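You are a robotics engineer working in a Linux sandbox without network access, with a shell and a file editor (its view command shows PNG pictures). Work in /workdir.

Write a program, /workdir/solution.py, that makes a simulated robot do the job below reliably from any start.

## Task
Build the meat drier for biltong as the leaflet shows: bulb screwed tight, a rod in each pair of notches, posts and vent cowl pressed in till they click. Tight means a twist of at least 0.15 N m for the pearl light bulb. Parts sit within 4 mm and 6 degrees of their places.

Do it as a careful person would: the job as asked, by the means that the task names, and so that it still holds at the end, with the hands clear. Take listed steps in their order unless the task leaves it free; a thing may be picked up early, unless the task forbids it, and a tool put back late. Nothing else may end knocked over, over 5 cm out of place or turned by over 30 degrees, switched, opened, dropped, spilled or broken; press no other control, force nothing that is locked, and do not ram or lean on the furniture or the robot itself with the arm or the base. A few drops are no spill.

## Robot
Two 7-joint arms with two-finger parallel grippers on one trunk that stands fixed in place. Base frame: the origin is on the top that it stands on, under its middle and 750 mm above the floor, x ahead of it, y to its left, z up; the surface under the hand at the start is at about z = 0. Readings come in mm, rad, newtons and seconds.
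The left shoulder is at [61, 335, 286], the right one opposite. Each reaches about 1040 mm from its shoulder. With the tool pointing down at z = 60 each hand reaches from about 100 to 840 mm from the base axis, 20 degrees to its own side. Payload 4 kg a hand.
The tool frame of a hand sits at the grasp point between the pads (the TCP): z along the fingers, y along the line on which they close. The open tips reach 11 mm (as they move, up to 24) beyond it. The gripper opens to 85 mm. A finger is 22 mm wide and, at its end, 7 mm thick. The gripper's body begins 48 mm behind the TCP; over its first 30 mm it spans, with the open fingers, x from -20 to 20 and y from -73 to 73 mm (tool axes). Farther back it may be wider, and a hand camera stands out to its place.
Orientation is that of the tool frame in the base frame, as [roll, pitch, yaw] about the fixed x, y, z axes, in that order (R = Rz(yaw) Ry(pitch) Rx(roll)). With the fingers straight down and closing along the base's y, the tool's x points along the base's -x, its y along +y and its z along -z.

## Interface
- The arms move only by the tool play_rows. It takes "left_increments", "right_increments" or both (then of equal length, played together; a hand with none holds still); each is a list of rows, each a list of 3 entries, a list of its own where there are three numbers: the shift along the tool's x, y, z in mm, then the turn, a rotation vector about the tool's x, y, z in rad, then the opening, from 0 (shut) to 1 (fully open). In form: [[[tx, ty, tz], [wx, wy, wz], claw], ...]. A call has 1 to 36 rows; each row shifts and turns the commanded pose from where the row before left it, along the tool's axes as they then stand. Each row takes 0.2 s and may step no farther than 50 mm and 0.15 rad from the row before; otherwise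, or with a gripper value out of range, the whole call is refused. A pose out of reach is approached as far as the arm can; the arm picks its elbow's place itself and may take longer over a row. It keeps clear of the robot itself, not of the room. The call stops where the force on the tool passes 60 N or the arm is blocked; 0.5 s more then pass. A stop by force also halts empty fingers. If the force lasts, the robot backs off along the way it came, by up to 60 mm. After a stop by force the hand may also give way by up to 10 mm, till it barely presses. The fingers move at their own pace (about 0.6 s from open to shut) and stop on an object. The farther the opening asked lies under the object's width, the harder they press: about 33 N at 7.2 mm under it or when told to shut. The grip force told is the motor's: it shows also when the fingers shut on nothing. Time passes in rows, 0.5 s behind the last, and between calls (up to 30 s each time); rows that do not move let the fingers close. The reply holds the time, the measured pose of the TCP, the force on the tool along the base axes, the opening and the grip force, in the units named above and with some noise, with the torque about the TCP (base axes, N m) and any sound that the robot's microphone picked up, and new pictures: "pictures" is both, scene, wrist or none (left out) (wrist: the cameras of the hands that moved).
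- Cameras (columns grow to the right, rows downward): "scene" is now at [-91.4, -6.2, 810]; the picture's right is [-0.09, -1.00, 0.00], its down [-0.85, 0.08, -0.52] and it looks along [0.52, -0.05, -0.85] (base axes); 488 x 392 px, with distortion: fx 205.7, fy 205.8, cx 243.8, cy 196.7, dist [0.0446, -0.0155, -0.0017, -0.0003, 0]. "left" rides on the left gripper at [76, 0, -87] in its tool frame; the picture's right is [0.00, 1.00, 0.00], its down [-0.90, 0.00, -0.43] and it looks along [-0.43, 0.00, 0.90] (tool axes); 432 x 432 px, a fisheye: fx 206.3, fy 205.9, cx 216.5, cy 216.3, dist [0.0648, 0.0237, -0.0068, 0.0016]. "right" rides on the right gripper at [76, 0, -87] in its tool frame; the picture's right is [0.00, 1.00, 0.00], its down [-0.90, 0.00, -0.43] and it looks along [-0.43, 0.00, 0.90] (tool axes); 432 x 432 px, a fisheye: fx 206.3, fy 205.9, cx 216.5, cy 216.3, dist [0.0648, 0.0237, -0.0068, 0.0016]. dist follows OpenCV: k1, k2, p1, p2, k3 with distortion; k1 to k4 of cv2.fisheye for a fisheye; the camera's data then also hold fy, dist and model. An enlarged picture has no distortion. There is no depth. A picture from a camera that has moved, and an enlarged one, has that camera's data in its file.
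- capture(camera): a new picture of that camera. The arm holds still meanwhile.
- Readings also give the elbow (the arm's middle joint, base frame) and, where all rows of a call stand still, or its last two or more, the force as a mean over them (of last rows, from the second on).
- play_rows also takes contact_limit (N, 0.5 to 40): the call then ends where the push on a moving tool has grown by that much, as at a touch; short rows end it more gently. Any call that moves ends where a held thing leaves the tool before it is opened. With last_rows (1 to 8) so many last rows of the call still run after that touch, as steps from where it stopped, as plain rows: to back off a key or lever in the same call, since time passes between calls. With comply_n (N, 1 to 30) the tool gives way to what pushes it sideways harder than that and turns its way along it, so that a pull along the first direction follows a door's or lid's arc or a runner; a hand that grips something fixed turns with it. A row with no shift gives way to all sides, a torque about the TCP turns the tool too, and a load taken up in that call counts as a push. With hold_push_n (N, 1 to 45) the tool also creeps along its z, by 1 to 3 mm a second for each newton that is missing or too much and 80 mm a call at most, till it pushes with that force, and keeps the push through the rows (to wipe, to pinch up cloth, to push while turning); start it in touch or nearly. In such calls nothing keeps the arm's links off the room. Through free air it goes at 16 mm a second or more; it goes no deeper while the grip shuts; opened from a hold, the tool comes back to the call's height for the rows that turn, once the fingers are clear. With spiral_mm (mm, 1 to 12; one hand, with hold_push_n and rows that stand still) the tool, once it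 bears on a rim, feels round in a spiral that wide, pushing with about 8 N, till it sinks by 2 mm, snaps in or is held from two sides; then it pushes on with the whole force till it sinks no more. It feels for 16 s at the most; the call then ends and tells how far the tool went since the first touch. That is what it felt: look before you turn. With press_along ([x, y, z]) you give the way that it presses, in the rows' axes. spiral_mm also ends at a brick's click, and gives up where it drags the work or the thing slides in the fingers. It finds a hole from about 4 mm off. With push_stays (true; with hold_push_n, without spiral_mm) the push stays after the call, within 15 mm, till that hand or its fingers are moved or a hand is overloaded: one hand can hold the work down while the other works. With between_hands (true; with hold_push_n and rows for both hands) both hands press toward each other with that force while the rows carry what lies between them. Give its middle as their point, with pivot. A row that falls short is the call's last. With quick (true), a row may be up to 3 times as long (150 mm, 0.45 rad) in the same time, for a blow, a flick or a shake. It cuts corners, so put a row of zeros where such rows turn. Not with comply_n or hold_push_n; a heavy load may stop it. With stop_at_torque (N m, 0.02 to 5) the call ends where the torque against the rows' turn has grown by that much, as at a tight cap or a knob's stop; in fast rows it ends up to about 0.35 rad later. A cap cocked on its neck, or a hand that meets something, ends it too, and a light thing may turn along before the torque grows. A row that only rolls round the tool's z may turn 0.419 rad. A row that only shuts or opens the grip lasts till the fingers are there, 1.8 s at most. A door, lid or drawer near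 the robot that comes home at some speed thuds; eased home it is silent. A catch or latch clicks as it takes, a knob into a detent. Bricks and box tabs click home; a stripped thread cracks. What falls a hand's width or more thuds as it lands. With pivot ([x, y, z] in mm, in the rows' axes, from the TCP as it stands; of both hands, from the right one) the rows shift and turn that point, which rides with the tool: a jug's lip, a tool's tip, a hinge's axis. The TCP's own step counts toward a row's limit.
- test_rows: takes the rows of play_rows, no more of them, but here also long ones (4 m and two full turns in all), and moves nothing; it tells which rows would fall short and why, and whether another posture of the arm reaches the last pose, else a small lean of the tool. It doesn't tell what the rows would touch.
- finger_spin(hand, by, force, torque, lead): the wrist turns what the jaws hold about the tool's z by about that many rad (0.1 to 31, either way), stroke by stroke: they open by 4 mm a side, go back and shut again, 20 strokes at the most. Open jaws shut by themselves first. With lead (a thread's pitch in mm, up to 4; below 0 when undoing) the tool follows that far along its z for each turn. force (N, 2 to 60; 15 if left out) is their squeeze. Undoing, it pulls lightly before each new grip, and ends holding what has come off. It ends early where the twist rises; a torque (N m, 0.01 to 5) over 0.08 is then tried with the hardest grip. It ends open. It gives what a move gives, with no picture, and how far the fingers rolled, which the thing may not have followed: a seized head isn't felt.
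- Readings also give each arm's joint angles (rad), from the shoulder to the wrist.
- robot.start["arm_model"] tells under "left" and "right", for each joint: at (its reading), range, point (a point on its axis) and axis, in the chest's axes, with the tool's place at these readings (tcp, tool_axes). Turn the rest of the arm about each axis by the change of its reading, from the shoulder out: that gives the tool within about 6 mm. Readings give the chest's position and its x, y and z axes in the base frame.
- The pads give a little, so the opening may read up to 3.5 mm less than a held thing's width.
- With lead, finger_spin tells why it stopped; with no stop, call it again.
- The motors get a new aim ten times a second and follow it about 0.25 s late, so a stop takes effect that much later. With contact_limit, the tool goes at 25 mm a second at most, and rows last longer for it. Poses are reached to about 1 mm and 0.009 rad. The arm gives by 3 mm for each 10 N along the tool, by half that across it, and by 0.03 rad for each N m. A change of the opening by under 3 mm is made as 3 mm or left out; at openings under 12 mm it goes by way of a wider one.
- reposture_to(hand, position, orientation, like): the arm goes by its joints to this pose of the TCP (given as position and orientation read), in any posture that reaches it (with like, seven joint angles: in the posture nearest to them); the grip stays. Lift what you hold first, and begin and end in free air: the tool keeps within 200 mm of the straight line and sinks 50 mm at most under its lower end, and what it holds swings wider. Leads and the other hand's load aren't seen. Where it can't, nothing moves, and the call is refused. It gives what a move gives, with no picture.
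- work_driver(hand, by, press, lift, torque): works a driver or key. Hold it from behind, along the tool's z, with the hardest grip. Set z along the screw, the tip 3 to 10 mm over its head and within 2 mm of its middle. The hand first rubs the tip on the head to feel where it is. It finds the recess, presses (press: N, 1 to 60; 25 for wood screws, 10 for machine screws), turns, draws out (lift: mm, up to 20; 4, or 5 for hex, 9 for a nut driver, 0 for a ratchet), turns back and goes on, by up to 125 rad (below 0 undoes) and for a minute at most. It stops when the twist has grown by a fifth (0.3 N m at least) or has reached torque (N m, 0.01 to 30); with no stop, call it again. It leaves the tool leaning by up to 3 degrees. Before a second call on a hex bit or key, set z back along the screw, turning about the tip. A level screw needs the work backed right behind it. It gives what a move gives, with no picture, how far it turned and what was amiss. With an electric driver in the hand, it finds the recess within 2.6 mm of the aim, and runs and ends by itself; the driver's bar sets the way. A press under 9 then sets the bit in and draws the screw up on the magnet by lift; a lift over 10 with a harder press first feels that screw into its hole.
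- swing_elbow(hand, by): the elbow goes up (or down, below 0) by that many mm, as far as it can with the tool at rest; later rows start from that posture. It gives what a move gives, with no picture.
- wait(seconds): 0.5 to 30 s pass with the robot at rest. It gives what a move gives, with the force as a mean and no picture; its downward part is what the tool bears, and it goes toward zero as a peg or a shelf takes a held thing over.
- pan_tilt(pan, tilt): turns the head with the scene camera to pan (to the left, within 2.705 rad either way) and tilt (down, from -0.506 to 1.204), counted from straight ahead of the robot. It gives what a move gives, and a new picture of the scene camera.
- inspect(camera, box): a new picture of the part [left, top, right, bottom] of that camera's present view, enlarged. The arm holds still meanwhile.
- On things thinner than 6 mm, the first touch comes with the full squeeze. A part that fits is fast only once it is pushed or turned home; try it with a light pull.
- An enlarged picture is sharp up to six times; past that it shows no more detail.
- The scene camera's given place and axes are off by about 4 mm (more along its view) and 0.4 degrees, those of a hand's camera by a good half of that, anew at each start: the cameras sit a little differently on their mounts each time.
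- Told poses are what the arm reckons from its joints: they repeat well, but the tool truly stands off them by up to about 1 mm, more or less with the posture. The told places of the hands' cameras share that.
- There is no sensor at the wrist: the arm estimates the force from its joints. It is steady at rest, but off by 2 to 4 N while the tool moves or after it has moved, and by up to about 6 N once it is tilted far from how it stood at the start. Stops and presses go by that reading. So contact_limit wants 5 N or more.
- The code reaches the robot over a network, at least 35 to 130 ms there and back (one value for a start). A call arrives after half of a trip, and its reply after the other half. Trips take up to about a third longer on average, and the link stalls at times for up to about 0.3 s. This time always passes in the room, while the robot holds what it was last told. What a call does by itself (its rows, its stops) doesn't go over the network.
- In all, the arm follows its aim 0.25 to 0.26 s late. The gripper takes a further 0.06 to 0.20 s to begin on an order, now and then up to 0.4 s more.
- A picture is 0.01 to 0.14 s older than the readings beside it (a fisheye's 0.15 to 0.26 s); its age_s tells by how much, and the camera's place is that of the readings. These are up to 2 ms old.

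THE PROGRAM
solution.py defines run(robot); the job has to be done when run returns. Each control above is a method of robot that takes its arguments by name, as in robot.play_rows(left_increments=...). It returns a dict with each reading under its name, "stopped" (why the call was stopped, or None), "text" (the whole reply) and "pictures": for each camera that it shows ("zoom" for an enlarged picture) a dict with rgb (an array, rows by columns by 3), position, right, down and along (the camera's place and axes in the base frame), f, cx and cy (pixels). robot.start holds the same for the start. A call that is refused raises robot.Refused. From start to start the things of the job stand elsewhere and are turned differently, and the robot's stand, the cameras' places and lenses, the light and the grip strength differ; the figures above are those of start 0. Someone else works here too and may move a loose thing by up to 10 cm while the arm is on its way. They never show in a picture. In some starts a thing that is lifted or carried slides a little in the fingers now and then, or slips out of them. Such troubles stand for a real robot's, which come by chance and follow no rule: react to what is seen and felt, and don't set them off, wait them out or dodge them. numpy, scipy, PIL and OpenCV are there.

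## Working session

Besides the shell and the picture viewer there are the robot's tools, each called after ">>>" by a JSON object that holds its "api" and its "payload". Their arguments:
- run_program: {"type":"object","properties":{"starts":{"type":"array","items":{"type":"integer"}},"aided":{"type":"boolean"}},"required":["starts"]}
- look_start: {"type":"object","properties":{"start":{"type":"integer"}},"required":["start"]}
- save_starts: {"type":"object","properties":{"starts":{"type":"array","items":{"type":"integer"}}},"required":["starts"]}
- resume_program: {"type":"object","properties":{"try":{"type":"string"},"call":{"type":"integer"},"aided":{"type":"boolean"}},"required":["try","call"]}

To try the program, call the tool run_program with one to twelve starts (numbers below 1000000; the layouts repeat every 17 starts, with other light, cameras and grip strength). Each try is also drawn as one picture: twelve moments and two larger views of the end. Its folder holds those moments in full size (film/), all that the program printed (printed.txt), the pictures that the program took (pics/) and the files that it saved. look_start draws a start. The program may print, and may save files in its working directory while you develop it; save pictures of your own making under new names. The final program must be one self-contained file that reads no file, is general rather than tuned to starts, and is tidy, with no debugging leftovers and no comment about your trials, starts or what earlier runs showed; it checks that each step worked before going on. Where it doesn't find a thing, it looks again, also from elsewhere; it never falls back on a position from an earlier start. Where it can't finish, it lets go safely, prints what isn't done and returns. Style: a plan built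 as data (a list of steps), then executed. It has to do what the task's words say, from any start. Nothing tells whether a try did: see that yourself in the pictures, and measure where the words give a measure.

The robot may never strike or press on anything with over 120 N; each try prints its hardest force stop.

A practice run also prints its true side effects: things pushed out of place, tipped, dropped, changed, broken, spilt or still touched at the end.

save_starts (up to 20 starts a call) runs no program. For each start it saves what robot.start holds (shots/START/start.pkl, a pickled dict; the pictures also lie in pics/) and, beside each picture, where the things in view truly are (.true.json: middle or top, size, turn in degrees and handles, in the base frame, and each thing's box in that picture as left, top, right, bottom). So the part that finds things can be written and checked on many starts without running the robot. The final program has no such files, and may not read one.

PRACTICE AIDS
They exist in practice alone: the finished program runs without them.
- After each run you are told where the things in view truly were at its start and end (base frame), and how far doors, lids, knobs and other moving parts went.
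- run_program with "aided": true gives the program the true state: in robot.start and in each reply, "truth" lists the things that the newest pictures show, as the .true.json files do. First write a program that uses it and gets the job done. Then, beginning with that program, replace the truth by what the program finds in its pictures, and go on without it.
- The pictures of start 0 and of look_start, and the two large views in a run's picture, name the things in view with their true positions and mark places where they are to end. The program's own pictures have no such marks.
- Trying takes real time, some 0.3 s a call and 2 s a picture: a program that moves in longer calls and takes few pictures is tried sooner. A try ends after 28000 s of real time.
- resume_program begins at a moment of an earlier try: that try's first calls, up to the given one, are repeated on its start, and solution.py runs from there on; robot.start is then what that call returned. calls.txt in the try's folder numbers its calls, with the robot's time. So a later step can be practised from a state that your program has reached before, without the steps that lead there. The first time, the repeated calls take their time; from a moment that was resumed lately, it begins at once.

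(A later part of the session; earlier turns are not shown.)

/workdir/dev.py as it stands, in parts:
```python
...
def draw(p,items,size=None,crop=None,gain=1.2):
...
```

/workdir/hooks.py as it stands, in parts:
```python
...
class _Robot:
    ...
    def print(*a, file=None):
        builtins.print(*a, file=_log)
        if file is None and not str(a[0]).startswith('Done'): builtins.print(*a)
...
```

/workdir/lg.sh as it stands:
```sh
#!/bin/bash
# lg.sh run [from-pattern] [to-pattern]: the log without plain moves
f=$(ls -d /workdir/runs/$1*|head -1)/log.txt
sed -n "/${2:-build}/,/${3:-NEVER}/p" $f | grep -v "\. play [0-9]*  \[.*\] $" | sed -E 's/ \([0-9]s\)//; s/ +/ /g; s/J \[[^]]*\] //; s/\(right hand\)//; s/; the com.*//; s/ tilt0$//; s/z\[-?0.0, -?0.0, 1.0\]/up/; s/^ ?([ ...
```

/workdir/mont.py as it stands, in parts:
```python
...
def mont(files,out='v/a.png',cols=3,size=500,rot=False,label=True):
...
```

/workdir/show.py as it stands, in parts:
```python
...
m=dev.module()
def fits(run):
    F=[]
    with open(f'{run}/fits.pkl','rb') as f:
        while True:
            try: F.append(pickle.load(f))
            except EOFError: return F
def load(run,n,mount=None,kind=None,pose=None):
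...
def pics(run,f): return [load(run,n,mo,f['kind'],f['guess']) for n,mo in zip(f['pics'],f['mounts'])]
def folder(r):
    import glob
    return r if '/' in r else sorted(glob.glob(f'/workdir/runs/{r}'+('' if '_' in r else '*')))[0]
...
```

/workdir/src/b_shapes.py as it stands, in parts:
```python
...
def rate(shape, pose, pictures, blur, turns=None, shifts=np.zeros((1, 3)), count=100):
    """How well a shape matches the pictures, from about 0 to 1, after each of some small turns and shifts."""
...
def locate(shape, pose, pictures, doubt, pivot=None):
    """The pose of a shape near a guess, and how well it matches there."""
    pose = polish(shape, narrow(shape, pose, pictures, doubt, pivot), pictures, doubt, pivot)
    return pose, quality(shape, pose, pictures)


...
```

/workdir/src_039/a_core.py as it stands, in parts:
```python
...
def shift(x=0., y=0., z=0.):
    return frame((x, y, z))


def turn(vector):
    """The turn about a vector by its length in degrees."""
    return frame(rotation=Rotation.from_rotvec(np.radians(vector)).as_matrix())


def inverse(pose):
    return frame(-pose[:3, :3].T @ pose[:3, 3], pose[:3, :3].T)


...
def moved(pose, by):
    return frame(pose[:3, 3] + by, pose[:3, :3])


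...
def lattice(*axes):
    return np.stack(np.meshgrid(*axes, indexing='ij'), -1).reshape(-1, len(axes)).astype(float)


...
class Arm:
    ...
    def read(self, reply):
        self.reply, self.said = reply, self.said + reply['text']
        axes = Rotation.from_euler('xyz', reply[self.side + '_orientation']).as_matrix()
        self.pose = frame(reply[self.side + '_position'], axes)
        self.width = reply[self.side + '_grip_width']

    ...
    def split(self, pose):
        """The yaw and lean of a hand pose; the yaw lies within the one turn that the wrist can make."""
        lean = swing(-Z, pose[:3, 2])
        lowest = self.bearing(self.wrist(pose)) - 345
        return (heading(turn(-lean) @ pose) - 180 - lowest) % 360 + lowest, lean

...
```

```bash
cd /workdir && python3 rep.py 040 400; ./lg.sh 040_start100 "= 9 " "= 10 " | cut -c1-170 | head -120
```

```text
040_start100 done 9 9:touch,slid,touch,slid,slid,slid,again,slid,again,slid,again,slid,again,"the pane does not go in",slid,slid,seek,repick,touch,"the fingers met something on their way to the pane",thud,repick,"the fingers did not close on the pane",repick,"the fingers did not close on the pane",repick,"the fingers did not close on the pane",repick,"the fingers did not close on the pane",repick,"the fingers did not
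040_start101 done 15 0:slid
040_start102 done 15 0:slid
040_start103 done 9 9:touch,slid,touch,slid,touch,slid,slid,slid,again,slid,again,again,slid,again,"the pane does not go in",thud,seek,repick,"the fingers did not close on the pane",repick,"the fingers did not close on the pane",repick,"the fingers did not close on the pane",repick,"the fingers did not close on the pane",repick,"the fingers did not close on the pane",repick,"the fingers did not close on the pane",rep
040_start104 done 15 0:slid | 7:slid | 8:slid | 14:slid
040_start105 done 0 0:seek,Stopped, because the bulb is nowhere to be seen. Not done: s
040_start106 done 15 3:again | 14:seek,aside,repick,slid
040_start107 done 15 0:aside,aside,repick,repick | 3:touch,slid,again | 7:slid | 8:touch,slid,slid | 12:reach | 14:seek,aside,repick
412 > build ==================== 9 slide in clear pane 2 real 839s
416 < fit #252 PANE q0.54 [400.1 59.7 12.2] z[-0.03, 0.0, 1.0] h-270.0 
416 < choose [0.6, 0.0, 0.0, 1.0]
416 > pick 
419 < fit #253 PANE q0.54 [400.1 61.1 12.3] z[-0.03, 0.0, 1.0] h-270.0 
420 . play 2 {'cl': 20} [394. 61.4 247.7] w18.0 F [1, 1, -1] 
422 . play 12 {'cl': 10} [395.5 61.3 177.2] w18.0 F [0, 0, -1] 
423 > bring 
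424 . play 3 {'cl': 10} [395.4 61.1 206.3] w2.9 F [0, 0, -3] 
428 < pane_depth 33
428 < fit #254 PANE q0.52 [400.8 60.2 41.6] z[-0.03, 0.01, 1.0] h-270.4 
428 < fit #255 PANE q0.51 [400.6 58.1 43.5] z[-0.03, 0.03, 1.0] h-270.5 
428 < fit #256 PANE q0.52 [400.8 59.9 42. ] z[-0.03, 0.01, 1.0] h-270.5 
428 < look_at_grip check_grip grip [ 0.9 -0.2 164.8] [-0.1 0.8 0.3] 
429 . play 36 {'cl': 10} [365.1 17.3 210.4] w3.2 F [1, -1, 0] stopped in row 22 : TOUCH
430 . play 4 {'cl': 15} [379.3 34.8 213.5] w2.9 F [0, 2, -2] 
434 < pane_depth 28
434 < fit #257 PANE q0.30 [369.5 34.2 47. ] up h-180.1 
434 < fit #258 PANE q0.27 [416.8 34. 50.6] z[-0.24, 0.0, 0.97] h-180.2 
434 < fit #259 PANE q0.24 [420.1 33.8 48.2] z[-0.27, 0.0, 0.96] h-180.2 
434 < look_at_grip check_grip SLID grip [ 36.7 0.3 163.1] [-0. 13.9 -0.2] 
435 . play 36 {'cl': 10} [355.5 9.8 220.5] w2.9 F [0, -1, -1] stopped in row 4 : TOUCH
436 . play 5 {'cl': 15} [379.6 34.6 228.1] w2.9 F [1, 1, -1] 
440 < pane_depth 25
440 < fit #260 PANE q0.30 [418.4 33. 64.8] z[-0.25, 0.01, 0.97] h-179.6 
440 < fit #261 PANE q0.28 [436.3 33.6 71.8] z[-0.36, 0.0, 0.93] h-179.4 
440 < fit #262 PANE q0.29 [418.6 33. 65.1] z[-0.25, 0.01, 0.97] h-179.7 
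440 < look_at_grip check_grip grip [ 37.9 0.4 163.5] [-0. 14.3 -0.1] 
441 . play 36 {'cl': 10} [ 5.2 -30.8 215.1] w2.9 F [0, 1, -2] 
442 . play 1 {'cl': 10} [ 5.2 -30.8 214.8] w2.9 F [0, 0, -2] 
446 < pane_depth 60
446 < fit #263 PANE q0.37 [ 2.1 -29.5 47.5] z[-0.0, -0.01, 1.0] h-179.5 
446 < fit #264 PANE q0.43 [ -2.4 -32.3 36. ] z[0.04, 0.01, 1.0] h-179.6 
446 < fit #265 PANE q0.42 [ -0.6 -32.3 35.6] z[0.04, 0.01, 1.0] h-179.5 
446 < look_at_grip check_grip SLID grip [ 34.7 0.3 175.6] [-0.1 11.3 -0.3] 
452 < pane_depth inf
452 < fit #266 PANE q0.33 [ 1.3 -31.4 251.6] z[-0.01, 0.1, 1.0] h-179.7 
452 < fit #267 PANE q0.33 [ -4.4 -31.5 250.5] z[0.02, 0.1, 0.99] h-179.9 
452 < fit #268 PANE q0.36 [ 0.4 -33.9 225.2] z[-0.01, 0.1, 1.0] h-179.9 
452 < look_at_grip check_grip SLID grip [ 39.6 0.8 201.1] [-0.1 11.4 0. ] 
454 > insert 
456 < fit #269 FRAME q0.63 [ 0.9 64.5 40.4] up h0.0 
460 < pane_depth 30
460 < fit #270 PANE q0.31 [ 2.2 5.1 245.7] z[-0.01, -0.0, 1.0] h-180.0 
460 < fit #271 PANE q0.34 [ -9.8 5.2 222.5] z[0.03, -0.0, 1.0] h-180.0 
460 < fit #272 PANE q0.29 [ 3.6 5.2 219.9] z[-0.01, -0.0, 1.0] h-179.9 
460 < look_at_grip check_grip grip [ 40.5 0.5 201.4] [-0. 11.8 0. ] 
461 . play 2 {'cl': 20} [ 2.5 5. 452.5] w2.9 F [0, 0, -2] 
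463 . play 9 {'cl': 7} [ 1.1 5.6 427.2] w2.9 F [1, 0, -2] 
464 . play 21 {'cl': 15} [ 3.8 5.7 403.9] w2.9 F [-1, 0, -1] stopped in row 5 : TOUCH
467 < fit #273 FRAME q0.62 [ 0.7 64.2 40.4] up h-0.0 
471 < pane_depth 35
471 < fit #274 PANE q0.25 [ 9.2 2.1 248.3] z[-0.02, 0.02, 1.0] h-180.1 
471 < fit #275 PANE q0.27 [ 9.5 2.1 242.7] z[-0.03, 0.02, 1.0] h-180.2 
471 < fit #276 PANE q0.21 [ 10.9 2.5 221.4] z[-0.03, 0.01, 1.0] h-180.3 
471 < look_at_grip check_grip SLID grip [ 46.5 2. 199.1] [-0.4 13.2 0.4] 
472 . play 2 {'cl': 20} [ 1. 4. 453.6] w2.9 F [-1, 0, -3] 
473 < line_up again
474 . play 9 {'cl': 7} [ 2.8 6.6 425.9] w2.9 F [0, 0, -2] 
475 . play 21 {'cl': 15} [ 6.4 7. 393.6] w2.9 F [0, 0, -2] stopped in row 6 : TOUCH
478 < fit #277 FRAME q0.65 [ 0.8 64.6 40.3] up h-0.0 
482 < pane_depth 33
482 < fit #278 PANE q0.26 [ 10.8 2.5 248.1] z[-0.01, 0.02, 1.0] h-180.1 
482 < fit #279 PANE q0.22 [-25.2 3.2 235.2] z[0.14, 0.02, 0.99] h-180.2 
482 < fit #280 PANE q0.22 [ 9.3 1.5 192.8] z[-0.0, 0.02, 1.0] h-180.2 
482 < look_at_grip check_grip SLID grip [ 54.4 3.4 196.3] [-0.8 15.1 0.5] 
483 . play 2 {'cl': 20} [ -0.9 4.7 452.6] w2.9 F [1, 1, -3] 
484 < line_up again
485 . play 9 {'cl': 7} [ 1.1 6.9 426. ] w2.9 F [-1, 1, -3] 
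486 . play 21 {'cl': 15} [ 2.4 6.6 391.9] w2.9 F [0, 0, -2] stopped in row 7 : TOUCH
489 < fit #281 FRAME q0.63 [ 0.9 64.4 40.3] up h-0.0 
493 < pane_depth 33
493 < fit #282 PANE q0.25 [ -7.5 5.2 249.2] z[0.02, 0.01, 1.0] h-179.9 
493 < fit #283 PANE q0.26 [-29.3 4.5 236.7] z[0.15, 0.01, 0.99] h-180.0 
493 < fit #284 PANE q0.26 [-10.9 6.2 221.3] z[0.02, 0.0, 1.0] h-180.0 
493 < look_at_grip check_grip SLID grip [ 45.7 2. 195.7] [-0.5 14.2 0.4] 
494 . play 2 {'cl': 20} [ 3.4 5.5 448. ] w2.9 F [-2, 0, -2] 
496 < line_up again
497 . play 9 {'cl': 7} [ 3.5 5.9 423.7] w2.9 F [-1, 0, -2] 
498 . play 21 {'cl': 15} [ 8.8 5.5 389.6] w2.9 F [0, 1, -3] stopped in row 7 : TOUCH
501 < fit #285 FRAME q0.64 [ 1. 64.3 40.3] up h-0.0 
505 < pane_depth 31
505 < fit #286 PANE q0.25 [ 3.9 4.2 249.1] z[-0.02, 0.01, 1.0] h-180.2 
505 < fit #287 PANE q0.28 [-30.1 4.3 238. ] z[0.17, 0.01, 0.99] h-180.1 
505 < fit #288 PANE q0.25 [ -2.8 5.5 246.6] z[-0.02, 0.0, 1.0] h-180.0 
505 < look_at_grip check_grip SLID grip [ 45.3 2. 194.6] [-0.5 15.6 0.3] 
506 . play 2 {'cl': 20} [ 9. 5.2 447.4] w2.9 F [0, 0, -2] 
508 < line_up again
509 . play 9 {'cl': 7} [ 11.5 6.4 421.8] w2.9 F [0, 0, -2] 
510 . play 21 {'cl': 15} [ 14.3 7.4 384.1] w2.9 F [0, 1, -2] stopped in row 7 : TOUCH
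slide in clear pane 2: the pane does not go in
511 > recover 
515 < pane_depth 31
515 < fit #289 PANE q0.25 [ 2. 4.3 248.7] z[0.01, 0.01, 1.0] h-180.0 
515 < fit #290 PANE q0.24 [-10.6 4.1 239.3] z[0.07, 0.01, 1.0] h-180.0 
515 < fit #291 PANE q0.23 [ 2. 5.1 248.5] z[0.01, 0.01, 1.0] h-180.0 
515 < look_at_grip check_grip grip [ 44.7 1.2 193.6] [-0.2 15.8 0.1] 
516 . play 36 {'cl': 10} [312.3 -57.5 223.8] w2.9 F [0, 1, -1] 
517 . play 4 {'cl': 10} [329.6 -40.8 240.8] w2.9 F [0, 0, -2] 
521 < pane_depth 29
521 < fit #292 PANE q0.13 [316. -42.7 41.5] z[0.02, 0.01, 1.0] h-180.0 
521 < fit #293 PANE q0.20 [310.1 -43.1 17.6] z[0.02, 0.01, 1.0] h-180.2 
521 < fit #294 PANE q0.17 [316.2 -43. 17. ] z[0.02, 0.01, 1.0] h-180.1 
521 < look_at_grip check_grip SLID grip [ 45.6 0.9 219.4] [-0.2 15.4 0.3] 
522 . play 3 {'cl': 10} [329.8 -40. 265.9] w2.9 F [0, 1, -3] 
526 < pane_depth 30
526 < fit #295 PANE q0.13 [309.3 -42.2 43.2] z[0.03, 0.01, 1.0] h-180.1 
526 < fit #296 PANE q0.17 [308.5 -42. 55. ] z[0.04, 0.01, 1.0] h-180.1 
526 < fit #297 PANE q0.17 [306.6 -42.3 18.5] z[0.03, 0.01, 1.0] h-180.2 
526 < look_at_grip check_grip SLID grip [ 40.3 0.7 208.1] [-0.1 14.3 0.2] 
527 . play 32 {'cl': 10} [394. 48.8 251.6] w2.9 F [-1, 2, -2] 
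531 < pane_depth 31
531 < fit #298 PANE q0.23 [398.9 59.4 40.9] z[-0.02, 0.01, 1.0] h-269.8 
531 < fit #299 PANE q0.23 [398.6 44.5 47.5] z[-0.03, 0.06, 1.0] h-270.1 
531 < fit #300 PANE q0.20 [399.1 59.8 33.7] z[-0.02, 0.01, 1.0] h-269.9 
531 < look_at_grip check_grip grip [ 40. -0.7 207.2] [ 0.1 14.3 0.1] 
532 . play 2 {'cl': 20} [392.4 48.6 250.8] w2.9 F [-1, 3, -2] 
536 . play 11 {'cl': 7} [394.1 50.6 207.1] w2.9 F [0, 2, -1] 
536 > release 
542 < fit #301 PANE q0.09 [397.3 60.2 -4.3] z[-0.02, -0.01, 1.0] h-270.1 
```

```bash
cd /workdir && cat show.py lg.sh; grep -n "^ 42[0-9]\|^ 43[0-6]" runs/040_start100/log.txt | grep play | cut -c1-200; echo; ./lg.sh 040_start103 "= 9 " "= 10 " | cut -c1-170 | head -40;  python3 show.py 040_start100 257 260
```

```text
import dev,pickle,sys,mont,cv2,numpy as np
m=dev.module()
def fits(run):
    F=[]
    with open(f'{run}/fits.pkl','rb') as f:
        while True:
            try: F.append(pickle.load(f))
            except EOFError: return F
def load(run,n,mount=None,kind=None,pose=None):
    k=pickle.load(open(f'{run}/k{n:03d}.pkl','rb')); d=k['data']; d['rgb']=cv2.imdecode(d['rgb'],1)
    p=m.Picture(d,k['mount'] if mount is None else mount,k['boxes']); p.tool=k['tool']; p.truth=k['truth']; p.things=k['things']; p.number=n
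    if kind:
        K={x.name:x for x in m.__dict__.values() if isinstance(x,m.Kind)}
        own=min((i for i,t in enumerate(p.things) if t[0]==kind),key=lambda i:np.linalg.norm(p.things[i][1][:3,3]-pose[:3,3]),default=-1)
        for i,(nm,ps) in enumerate(p.things):
            if K[nm].solid and i!=own: e=np.array(K[nm].solid); p.boxes=p.boxes+[(ps@m.shift(*e.mean(0)),(e[1]-e[0])/2)]
    return p
def pics(run,f): return [load(run,n,mo,f['kind'],f['guess']) for n,mo in zip(f['pics'],f['mounts'])]
def folder(r):
    import glob
    return r if '/' in r else sorted(glob.glob(f'/workdir/runs/{r}'+('' if '_' in r else '*')))[0]
if __name__=='__main__':
    run=folder(sys.argv[1]); F=fits(run); ims=[]
    for a in sys.argv[2:]:
        if a[0]=='p': p=load(run,int(a[1:])); ims.append(dev.draw(p,[],450)); cv2.putText(ims[-1],a,(3,14),0,.5,(0,255,255)); continue
        f=F[int(a)]
        for p in pics(run,f)[-5:]:
            ims.append(dev.draw(p,[(getattr(m,f['shape']),f['pose'])],450)); cv2.putText(ims[-1],f"#{a} p{p.number} q{f['q']:.2f}",(3,14),0,.5,(0,255,255))
    mont.mont(ims,cols=min(4,len(ims)),size=450)
#!/bin/bash
# lg.sh run [from-pattern] [to-pattern]: the log without plain moves
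f=$(ls -d /workdir/runs/$1*|head -1)/log.txt
sed -n "/${2:-build}/,/${3:-NEVER}/p" $f | grep -v "\. play [0-9]*  \[.*\] $" | sed -E 's/ \([0-9]s\)//; s/ +/ /g; s/J \[[^]]*\] //; s/\(right hand\)//; s/; the com.*//; s/ tilt0$//; s/z\[-?0.0, -?0.0, 1.0\]/up/; s/^ ?([0-9]+) [0-9.]+ /\1 /; s/contact_limit/cl/' | cut -c1-150
644: 420  827.1    . play 2 {'contact_limit': 20} [394.   61.4 247.7] w18.0 F [1, 1, -1] J [1.1, 0.5, -0.4, 1.5, 0.2, 1.2, -0.7] 
645: 421  828.1    . play 2  [393.2  62.2 247.3] w18.0 F [0, 0, 0] J [1.1, 0.5, -0.4, 1.5, 0.2, 1.2, -0.7] 
646: 422  831.4    . play 12 {'contact_limit': 10} [395.5  61.3 177.2] w18.0 F [0, 0, -1] J [1.1, 0.6, -0.4, 1.6, 0.2, 1.0, -0.8] 
647: 423  832.4    . play 1  [395.4  61.2 177.4] w2.9 F [1, 0, 0] J [1.1, 0.6, -0.4, 1.6, 0.2, 1.0, -0.8] 
649: 424  834.4    . play 3 {'contact_limit': 10} [395.4  61.1 206.3] w2.9 F [0, 0, -3] J [1.1, 0.5, -0.4, 1.5, 0.2, 1.1, -0.7] 
655: 429  842.4    . play 36 {'contact_limit': 10} [365.1  17.3 210.4] w3.2 F [1, -1, 0] J [0.8, 0.7, -0.8, 1.4, 0.5, 1.3, 0.7] stopped in row 22 (right hand): TOUCH; the commanded pose now lies on th
656: 430  844.1    . play 4 {'contact_limit': 15} [379.3  34.8 213.5] w2.9 F [0, 2, -2] J [0.8, 0.7, -0.8, 1.5, 0.5, 1.2, 0.7] 
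662: 435  848.1    . play 36 {'contact_limit': 10} [355.5   9.8 220.5] w2.9 F [0, -1, -1] J [0.8, 0.7, -0.8, 1.4, 0.4, 1.3, 0.8] stopped in row 4 (right hand): TOUCH; the commanded pose now lies on th
663: 436  850.3    . play 5 {'contact_limit': 15} [379.6  34.6 228.1] w2.9 F [1, 1, -1] J [0.8, 0.6, -0.8, 1.4, 0.5, 1.3, 0.7] 

395 > build ==================== 9 slide in clear pane 2 real 852s
399 < fit #238 PANE q0.55 [400.2 61.7 11.9] z[-0.03, -0.0, 1.0] h-270.0 
399 < choose [0.7, 0.0, 0.0, 1.0]
399 > pick 
402 < fit #239 PANE q0.51 [399.8 61.9 11.9] z[-0.03, -0.0, 1.0] h-270.0 
403 . play 2 {'cl': 20} [393.5 61.7 245.9] w17.9 F [0, 1, 0] 
404 . play 12 {'cl': 10} [394.8 62.2 176.6] w17.9 F [1, 1, 0] 
405 > bring 
406 . play 3 {'cl': 10} [395.4 61.7 205. ] w2.7 F [0, 1, -1] 
410 < pane_depth 33
410 < fit #240 PANE q0.46 [400.3 60.3 41.3] z[-0.03, 0.0, 1.0] h-270.1 
410 < fit #241 PANE q0.46 [400.2 59.7 41.3] z[-0.03, 0.0, 1.0] h-270.0 
410 < fit #242 PANE q0.46 [400.3 60.5 41.3] z[-0.03, 0.0, 1.0] h-270.1 
410 < look_at_grip check_grip grip [ 2.5 -0.5 163.8] [0.1 0.5 0.1] 
411 . play 36 {'cl': 10} [367.6 19.7 208.5] w2.7 F [0, 0, 2] stopped in row 23 : TOUCH
412 . play 3 {'cl': 15} [380.2 34.6 212. ] w2.7 F [0, 1, -1] 
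416 < pane_depth 18
416 < fit #243 PANE q0.17 [383.3 34.5 36.4] z[-0.03, -0.0, 1.0] h-180.5 
416 < fit #244 PANE q0.20 [404.5 34.5 39.9] z[-0.15, -0.0, 0.99] h-180.5 
416 < fit #245 PANE q0.20 [383.8 34.6 39.1] z[-0.05, -0.0, 1.0] h-180.6 
416 < look_at_grip check_grip SLID grip [ 1.7 0.7 175.6] [0. 1.1 0.2] 
417 . play 17 {'cl': 10} [356.9 10. 218.7] w2.7 F [0, -1, -1] stopped in row 4 : TOUCH
418 . play 5 {'cl': 15} [381.1 33.8 225.2] w2.7 F [1, 0, -1] 
422 < pane_depth 19
422 < fit #246 PANE q0.32 [370.8 33.8 59. ] up h-180.4 
422 < fit #247 PANE q0.24 [406.8 34.3 50.5] z[-0.18, -0.01, 0.98] h-180.4 
422 < fit #248 PANE q0.27 [368.3 34.2 41.7] up h-180.4 
422 < look_at_grip check_grip SLID grip [-11.1 0.4 166.1] [ 0.1 -0.4 0.1] 
423 . play 22 {'cl': 10} [362.2 14.6 210.3] w2.7 F [0, 0, 1] stopped in row 3 : TOUCH
424 . play 5 {'cl': 15} [381.1 33.9 233.2] w2.7 F [-1, 1, -1] 
428 < pane_depth 20
428 < fit #249 PANE q0.33 [373.9 35.3 60.9] z[-0.03, -0.01, 1.0] h-180.5 
428 < fit #250 PANE q0.34 [388.2 35.3 53.5] z[-0.1, -0.01, 0.99] h-180.4 
428 < fit #251 PANE q0.32 [389.4 35.3 54.6] z[-0.12, -0.01, 0.99] h-180.3 
428 < look_at_grip check_grip SLID grip [ 5.3 -0.8 179.8] [ 0.4 5.4 -0.1] 
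429 . play 15 {'cl': 10} [222.2 -43.8 233. ] w2.7 F [0, 0, -1] 
433 < pane_depth 13
433 < fit #252 PANE q0.21 [228.1 -42.1 51.7] z[-0.1, -0.01, 0.99] h-180.6 
433 < fit #253 PANE q0.20 [221.3 -41.9 45.3] z[-0.06, -0.01, 1.0] h-180.6 
433 < fit #254 PANE q0.28 [232.4 -41.5 1.8] z[-0.1, -0.01, 1.0] h-180.7 
```

View /workdir/v/a.png

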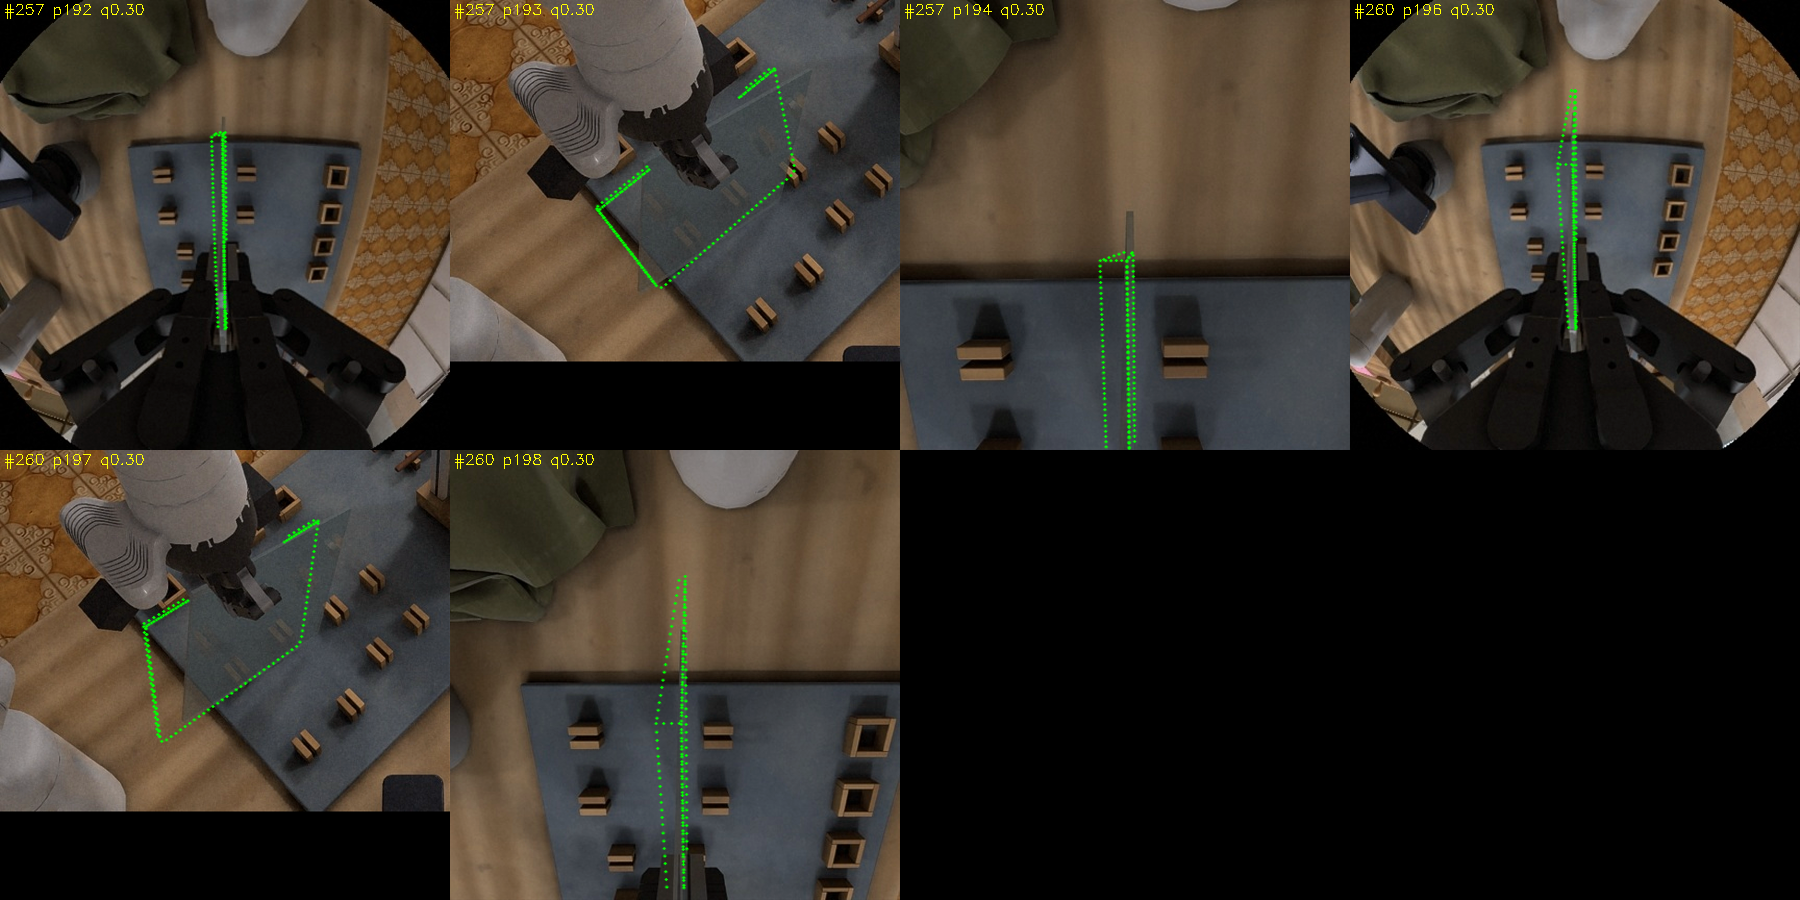

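```bash
cd /workdir && cat > t30.py <<'E'
import show,sys,pickle,numpy as np,time,dev,mont,cv2
from show import m
from scipy.spatial.transform import Rotation
def looks(run):
    F=[]
    with open(f'{run}/looks.pkl','rb') as f:
        while True:
            try: F.append(pickle.load(f))
            except EOFError: return F
def brute(kind,tool,first,pics):
    pivot=tool@m.shift(0,0,8); out=[]
    sh=m.lattice(np.arange(-30,31,3),[0],np.arange(-12,60,3))
    for pitch in np.arange(-45,46,1.5):
        pose=pivot@m.turn(m.Y*pitch)@m.inverse(pivot)@tool@first
        w=sh@(pivot@m.turn(m.Y*pitch))[:3,:3].T
        mid=w.mean(0)
        s=m.rate(kind.shape,m.moved(pose,mid),pics,1.5,shifts=w-mid,count=100)
        out.append((s.max(),pitch,sh[s.argmax()],m.moved(pose,w[s.argmax()])))
    return sorted(out,key=lambda o:-o[0])
if __name__=='__main__':
    run=show.folder(sys.argv[1]); F=show.fits(run); ims=[]
    for L in looks(run):
        if str(L['call']) not in sys.argv[2:]: continue
        f=F[L['fit']]; pics=show.pics(run,f); kind={k.name:k for k in m.__dict__.values() if isinstance(k,m.Kind)}[L['kind']]
        t=time.time(); out=brute(kind,L['tool'],m.inverse(kind.grasps[0]),pics)
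        print(L['call'],'%.1fs'%(time.time()-t))
        res=[]
        for o in out[:5]:
            pose,q=m.locate(kind.shape,o[3],pics,(2,.4,2,.2,1,.2),L['tool']@m.shift(0,0,8)); res.append((q,pose))
            print('  %.2f'%o[0],o[1],o[2],'-> q%.2f'%q)
        q,pose=max(res,key=lambda r:r[0])
        for p in pics[-3:-1]: ims.append(dev.draw(p,[(kind.shape,pose)],450))
    mont.mont(ims,cols=4,size=450)
E
python3 t30.py 040_start100 434 440 446 452 460 471
```

```text
434 0.8s
  0.34 13.5 [-30.   0.   6.] -> q0.32
  0.34 12.0 [-27.   0.   3.] -> q0.31
  0.34 -3.0 [-18.   0.  42.] -> q0.30
  0.34 0.0 [-18.   0.  27.] -> q0.31
  0.34 -1.5 [-18.   0.  27.] -> q0.30
440 0.7s
  0.41 15.0 [-30.   0.   6.] -> q0.33
  0.40 13.5 [-27.   0.   0.] -> q0.34
  0.39 3.0 [-12.   0.  -6.] -> q0.34
  0.39 0.0 [-15.   0.  -6.] -> q0.37
  0.39 1.5 [-12.   0.  -6.] -> q0.33
446 0.7s
  0.53 9.0 [-21.   0.  18.] -> q0.46
  0.52 12.0 [-24.   0.  18.] -> q0.45
  0.52 10.5 [-21.   0.  15.] -> q0.46
  0.52 15.0 [-30.   0.   9.] -> q0.44
  0.51 13.5 [-27.   0.  18.] -> q0.44
452 0.7s
  0.44 -34.5 [21.  0. 39.] -> q0.43
  0.44 -31.5 [15.  0. 42.] -> q0.41
  0.44 -33.0 [18.  0. 36.] -> q0.42
  0.43 -37.5 [21.  0. 33.] -> q0.42
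  0.43 -36.0 [21.  0. 36.] -> q0.40
460 1.2s
  0.53 -36.0 [21.  0. 54.] -> q0.36
  0.52 -37.5 [24.  0. 57.] -> q0.38
  0.52 -42.0 [30.  0. 57.] -> q0.34
  0.52 -25.5 [ 9.  0. 57.] -> q0.39
  0.52 -39.0 [21.  0. 48.] -> q0.42
471 1.2s
  0.48 3.0 [-30.   0.   3.] -> q0.52
  0.48 1.5 [-30.   0.   3.] -> q0.43
  0.47 0.0 [-30.   0.   9.] -> q0.41
  0.47 -3.0 [-30.   0.  21.] -> q0.45
  0.47 -18.0 [-21.   0.  42.] -> q0.30
```

View /workdir/v/a.png

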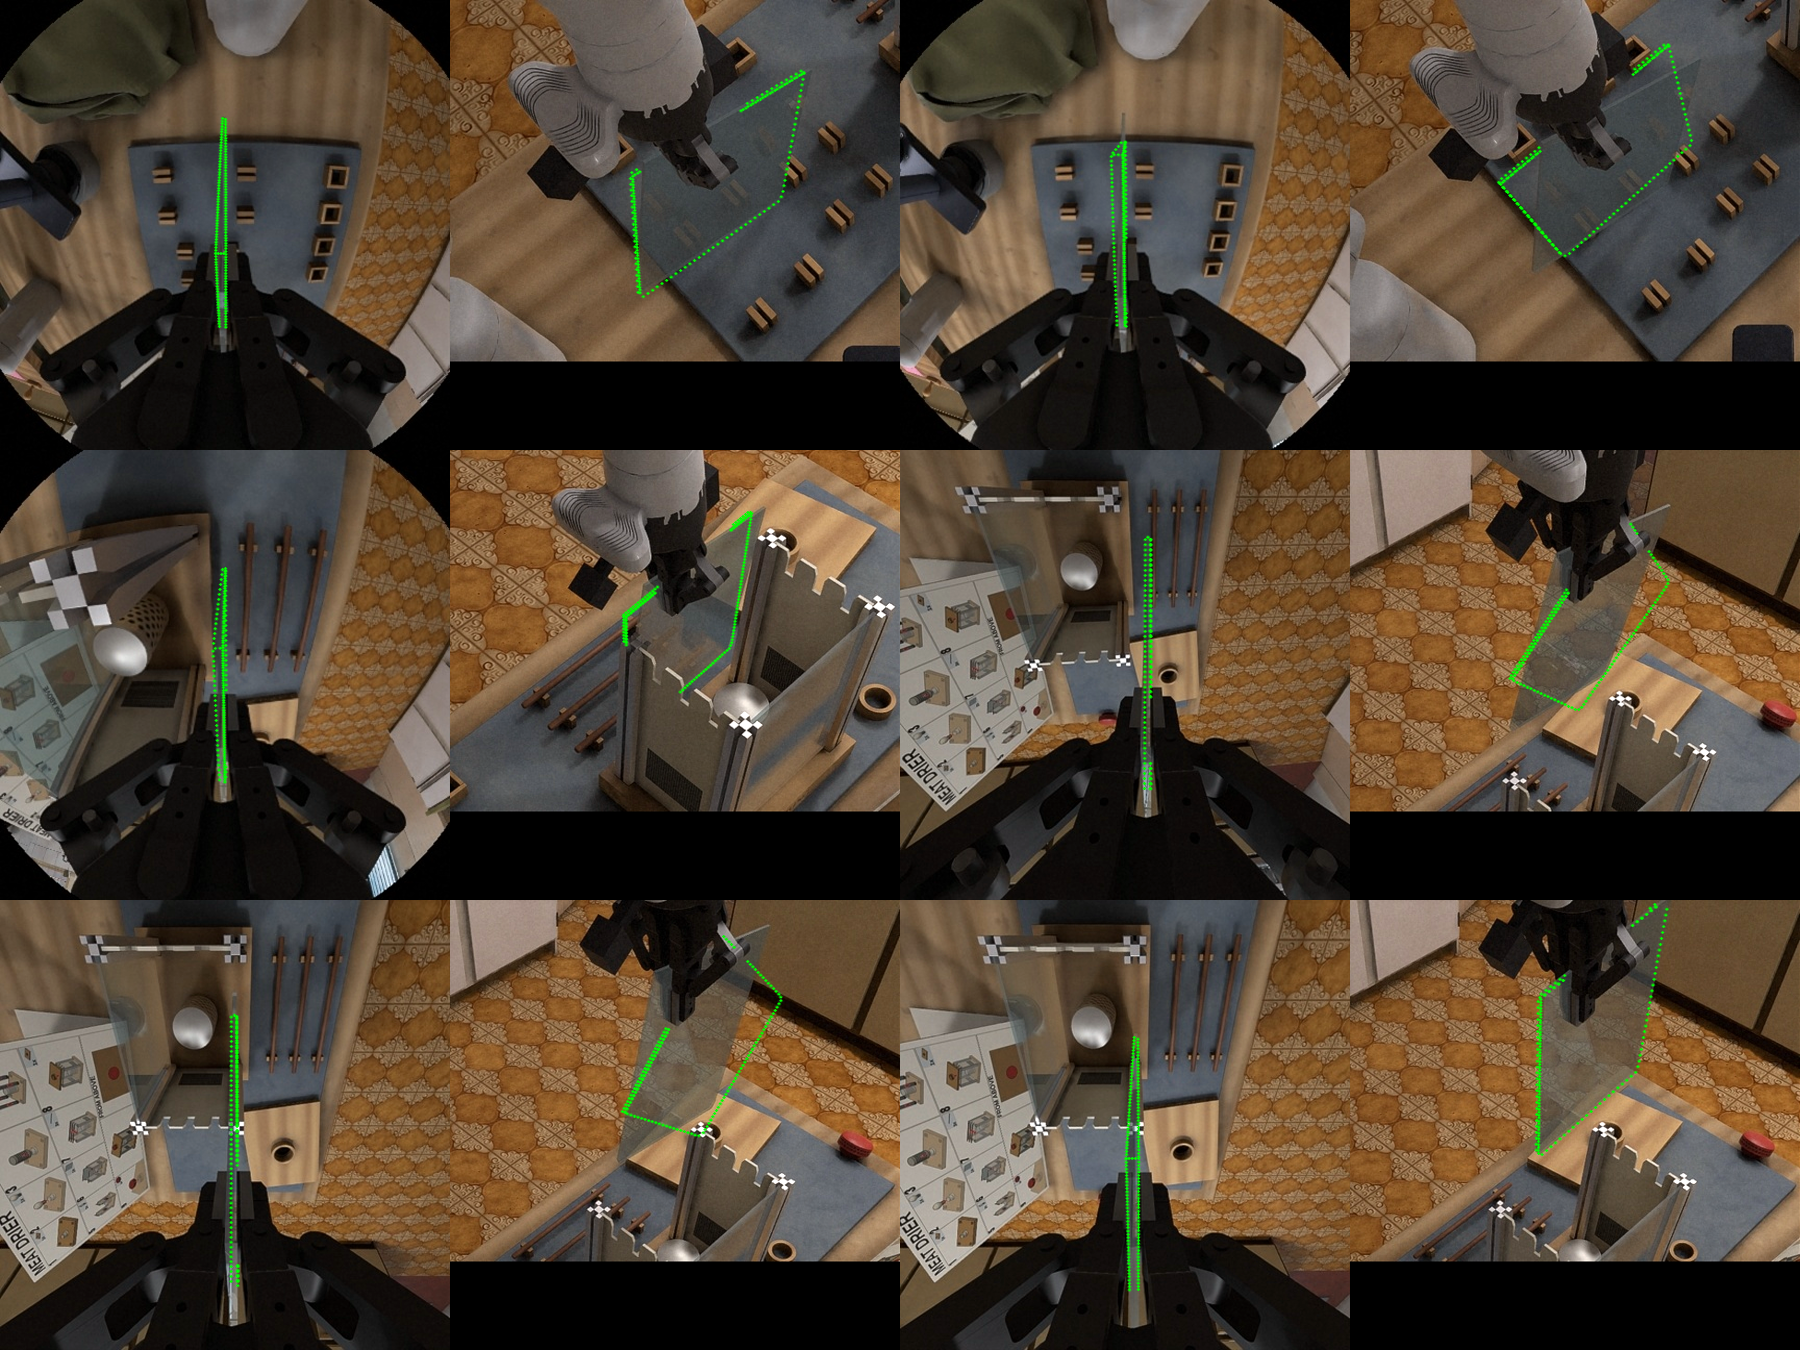

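```bash
cd /workdir && sed -i 's/np.arange(-30,31,3),\[0\],np.arange(-12,60,3)/np.arange(-84,85,3),[0],np.arange(-15,58,3)/; s/for o in out\[:5\]:/for o in out[:3]:/' t30.py && python3 t30.py 040_start100 434 446 460 && cp v/a.png v/b.png && python3 t30.py 040_start103 416 422 428 && python3 -c "
import cv2,numpy as np
a,b=cv2.imread('v/b.png'),cv2.imread('v/a.png')
f=lambda x:np.hstack([x[:450,450:900],x[:450,1350:1800],x[450:900,450:900]])
cv2.imwrite('v/a.png',np.vstack([f(a)[:365],f(b)[:365]]))"
```

```text
434 1.8s
  0.38 18.0 [-39.   0.   3.] -> q0.44
  0.38 16.5 [-39.   0.   6.] -> q0.43
  0.37 33.0 [-84.   0.   0.] -> q0.26
446 2.2s
  0.58 -9.0 [-78.   0.  45.] -> q0.31
  0.57 -7.5 [-81.   0.  45.] -> q0.33
  0.57 -27.0 [-60.   0.  57.] -> q0.31
460 3.6s
  0.56 45.0 [-75.   0.  57.] -> q0.24
  0.55 28.5 [-60.   0.   6.] -> q0.45
  0.54 31.5 [-63.   0.  12.] -> q0.42
416 1.8s
  0.36 0.0 [-12.   0. -15.] -> q0.30
  0.35 1.5 [ -9.   0. -15.] -> q0.32
  0.35 3.0 [-12.   0. -12.] -> q0.28
422 2.0s
  0.35 -1.5 [-15.   0.   0.] -> q0.37
  0.35 1.5 [-12.   0.   3.] -> q0.29
  0.35 0.0 [-12.   0.   0.] -> q0.33
428 2.4s
  0.35 21.0 [-45.   0.  -3.] -> q0.50
  0.35 1.5 [-12.   0.   9.] -> q0.33
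  0.34 19.5 [-45.   0.   0.] -> q0.49
```

View /workdir/v/a.png

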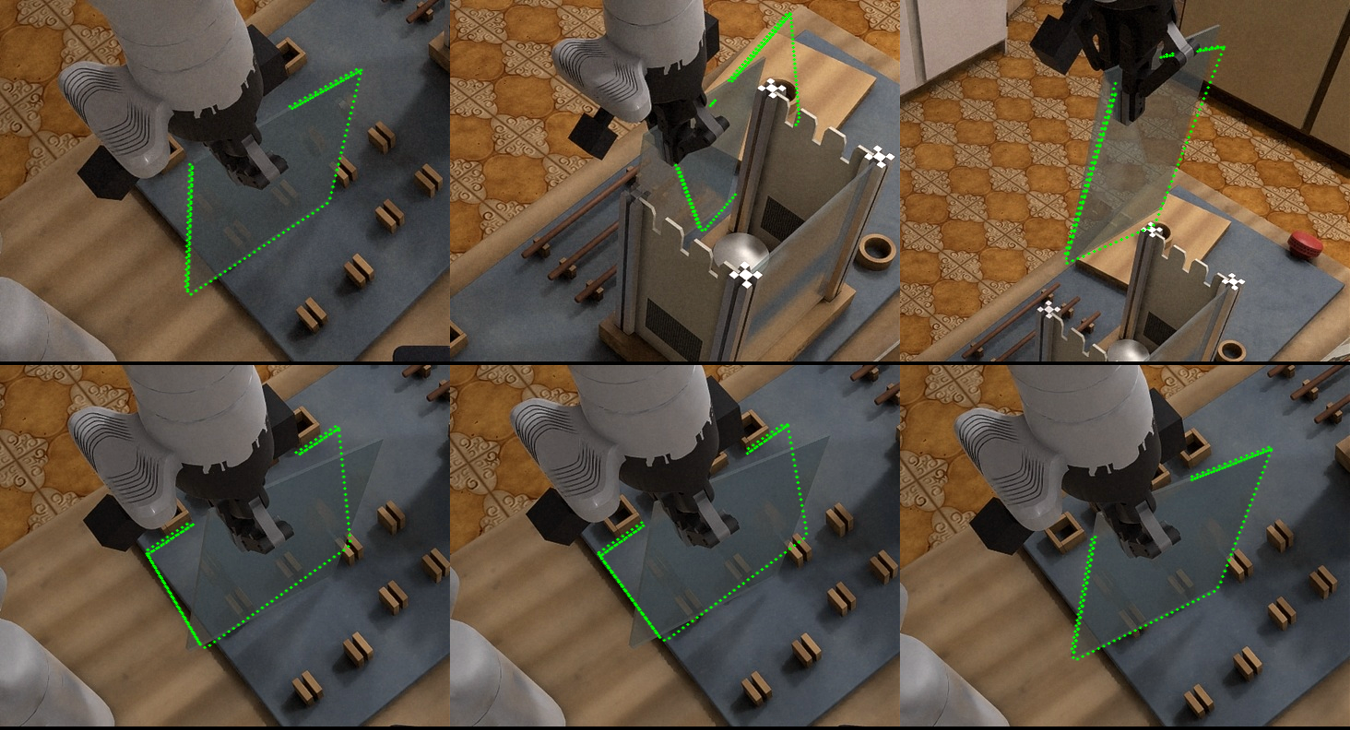

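```bash
cd /workdir && for s in 101 102 104 106 107; do echo $s; ./lg.sh 040_start$s "= 9 " "= 10 " | grep -A12 "> bring" | grep "play\|check" | cut -c1-110; done; ./lg.sh 040_start107 "= 8 " "= 9 " | grep "play\|check" | cut -c1-110 | head -14; cat t26.py | head -30
```

```text
101
402 . play 3 {'cl': 10} [395. 60.2 206.3] w2.8 F [0, -1, -3] 
406 < look_at_grip check_grip grip [ -1.3 0.4 164.9] [-0. -0.3 0.2] 
407 . play 36 {'cl': 10} [185.9 -75.9 189. ] w2.8 F [-2, 0, -2] 
408 . play 9 {'cl': 10} [ 83.9 -81. 210.5] w2.8 F [1, -1, -3] 
102
395 . play 3 {'cl': 10} [395.3 60.9 206.4] w2.7 F [0, 0, -2] 
399 < look_at_grip check_grip grip [ 0.9 -0.9 165. ] [ 0.1 0.3 -0.1] 
400 . play 36 {'cl': 10} [158.1 175.1 190.7] w2.7 F [0, 1, -1] 
401 . play 3 {'cl': 10} [157.6 174.7 218. ] w2.7 F [2, 1, -1] 
104
408 . play 3 {'cl': 10} [395.2 63.3 205. ] w2.9 F [1, 0, -3] 
412 < look_at_grip check_grip grip [ 1.4 -0. 164.1] [0.2 0.1 0.2] 
413 . play 36 {'cl': 10} [192.1 -74. 200.4] w2.9 F [1, 0, -2] 
414 . play 2 {'cl': 10} [192.1 -73.8 210.8] w2.9 F [1, 0, -2] 
106
440 . play 3 {'cl': 10} [396.4 61.4 207.5] w3.0 F [-1, 1, -3] 
444 < look_at_grip check_grip grip [ 0.8 -0.3 165.6] [ 0.1 -0. 0.2] 
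445 . play 36 {'cl': 10} [226. -62.9 219.1] w3.0 F [-1, -1, -2] 
449 < look_at_grip check_grip grip [ -0.2 -0.6 165.3] [ 0.2 -0.2 -0. ] 
107
490 . play 3 {'cl': 10} [395.9 61.9 205.8] w2.7 F [1, 2, -1] 
494 < look_at_grip check_grip grip [ 0.6 0.2 164.7] [0.1 0.1 0.2] 
495 . play 36 {'cl': 10} [227.2 -63.6 210.1] w2.7 F [1, 1, 0] 
499 < look_at_grip check_grip grip [ 0.1 -0.2 165.2] [ 0.3 -0.3 0.1] 
428 . play 2 {'cl': 20} [331.8 59.5 247.6] w18.1 F [-1, 0, 0] 
430 . play 12 {'cl': 10} [335.6 59.5 177.5] w18.1 F [-1, 0, 2] 
432 . play 3 {'cl': 10} [335.4 59.8 205.5] w2.7 F [0, -1, -2] 
436 < look_at_grip check_grip grip [ -0. 0.8 165.1] [-0.2 0.3 -0. ] 
437 . play 36 {'cl': 10} [149.6 189.2 186.2] w2.7 F [-1, 2, 0] stopped in row 36 : TOUCH
438 . play 3 {'cl': 15} [155.8 183.6 197.5] w2.7 F [1, 0, -2] 
442 < look_at_grip check_grip SLID grip [ -3.7 -0.1 171.4] [0.2 0.6 0.2] 
443 . play 11 {'cl': 10} [ 42.1 195.7 196.3] w2.7 F [1, 0, -2] 
447 < look_at_grip check_grip grip [ -3.1 -0.5 171.9] [0.4 1. 0.3] 
448 . play 10 {'cl': 10} [ 4.5 161.1 221.4] w2.7 F [-2, 0, 0] 
452 < look_at_grip check_grip grip [ -3.3 -0.5 172.6] [0.4 0.9 0.2] 
458 < look_at_grip check_grip grip [ -3.4 -0.5 173. ] [0.3 0.9 0.3] 
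465 < look_at_grip check_grip SLID grip [ 1.2 0.7 174.8] [-0. 2.7 0.3] 
466 . play 2 {'cl': 20} [ 5.7 125.7 421.4] w2.7 F [-1, 0, 0] 
from show import *
import types
np.set_printoptions(precision=0,suppress=True,linewidth=200)
run=folder(sys.argv[1]); st=pickle.load(open(f'{run}/state{int(sys.argv[2]):02d}.pkl','rb'))
F=fits(run); f=F[int(sys.argv[3])]; p=load(run,f['pics'][-1])
K={x.name:x for x in m.__dict__.values() if isinstance(x,m.Kind)}
b=m.Builder(types.SimpleNamespace(start=st['start'])); b.things=[m.Thing(K[n],ps,s) for n,ps,s in st['things']]; b.board,b.base=b.things[:2]; b.unseen=0
b.arm.aim=b.arm.pose=p.tool; b.arm.opening=st['opening']
I=m.inverse(m.upright((484.7,-94.9,0),135))
part=next(t for t in b.things if t.kind.name==f['kind'] and t.seat is None); part.pose=m.levelled(part.kind,f['pose'])@part.kind.alike[int(sys.argv[4])]
hold=part.kind.grasps[0]; goal=part.pose@hold@m.shift(0,0,-b.way_in(part.kind,hold))
cloud=m.hand_points(18); relief=b.relief()
way=sum(m.route(b.arm,relief,b.board.pose,cloud,goal,15,False),[])
poses=[b.arm.aim]
for g in way: poses+=b.arm.between(poses[-1],g,40,8)
for i,q in enumerate(poses): print(i,m.apply(I,q[:3,3]),'yaw %.0f'%b.arm.split(q)[0],'gap %.0f'%relief.gap(m.apply(q,cloud),9),end=' | ')
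print([(t.kind.name,m.apply(I,t.middle)) for t in b.things if t.seat is None])
print()
seen=set()
rng=np.random.default_rng(0)
for k in range(30):
    b.arm.aim=m.moved(p.tool,rng.uniform(-.8,.8,3))
    way=sum(m.route(b.arm,relief,b.board.pose,cloud,goal,15,False),[])
    poses=[b.arm.aim]
    for g in way: poses+=b.arm.between(poses[-1],g,40,8)
    key=tuple(np.round(m.apply(I,poses[min(24,len(poses)-1)][:3,3])/5))
    if key not in seen: seen.add(key); print(len(poses)+3,[(np.round(m.apply(I,q[:3,3])).astype(int).tolist(),round(b.arm.split(q)[0])) for q in way])
```

```bash
cd /workdir && python3 - <<'E'
import glob,re
for d in sorted(glob.glob('runs/03[1-9]*')+glob.glob('runs/040*')):
    try: L=open(d+'/log.txt').read().split('\n')
    except: continue
    if any('FAULT' in l for l in L): continue
    n=0; prev=None; first=True; t0=0; out=[]
    for l in L:
        m=re.search(r'=+ (\d+) ',l)
        if m: n=int(m.group(1))
        if '> bring' in l or '> put_aside' in l: t0=float(l.split()[1]); prev=None; k=0; tprev=t0
        m=re.search(r'check_grip (SLID)? *grip \[(.*?)\] \[(.*?)\]',l)
        if m:
            g=[float(x) for x in m.group(2).split()]; r=float(m.group(3).split()[1]); t=float(l.split()[1])
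            if m.group(1) and n>0 and not(out and out[-1][0]==n): out.append((n,f"t{tprev-t0:.0f}-{t-t0:.0f} dz{g[2]-prev[2] if prev else 0:.0f} dx{g[0]-prev[0] if prev else 0:.0f} r{r:.0f}"))
            prev=g; tprev=t
    if out: print(d[5:],out)
E
```

```text
031_start41 [(2, 't78-85 dz-1 dx-6 r-2'), (4, 't3-17 dz12 dx-37 r-10'), (5, 't3-22 dz32 dx-0 r0')]
031_start48 [(7, 't0-2 dz0 dx0 r0'), (9, 't2-25 dz15 dx6 r0')]
035_start34 [(2, 't0-6 dz0 dx0 r57')]
036_start39 [(1, 't6-11 dz15 dx-4 r-7'), (14, 't17-24 dz0 dx0 r13')]
036_start47 [(8, 't36-38 dz4 dx4 r1')]
036_start50 [(6, 't0-2 dz0 dx0 r0')]
036_start51 [(8, 't36-38 dz-5 dx2 r1')]
039_start54 [(9, 't36-38 dz-4 dx2 r1')]
039_start55 [(4, 't2-16 dz27 dx2 r-0'), (5, 't2-21 dz12 dx10 r4'), (8, 't37-39 dz-6 dx0 r0')]
039_start57 [(9, 't36-38 dz-7 dx5 r3')]
039_start60 [(5, 't2-21 dz10 dx32 r9')]
039_start66 [(4, 't2-9 dz38 dx-6 r-3')]
040_start100 [(9, 't2-12 dz-2 dx36 r14')]
040_start103 [(9, 't2-11 dz12 dx-1 r1')]
040_start104 [(7, 't40-41 dz2 dx1 r0'), (8, 't36-38 dz5 dx-4 r0'), (14, 't18-26 dz7 dx-0 r-0')]
040_start106 [(14, 't2-17 dz0 dx-0 r13')]
040_start107 [(3, 't2-9 dz37 dx8 r3'), (7, 't14-36 dz6 dx0 r1'), (8, 't2-19 dz6 dx-4 r1')]
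```

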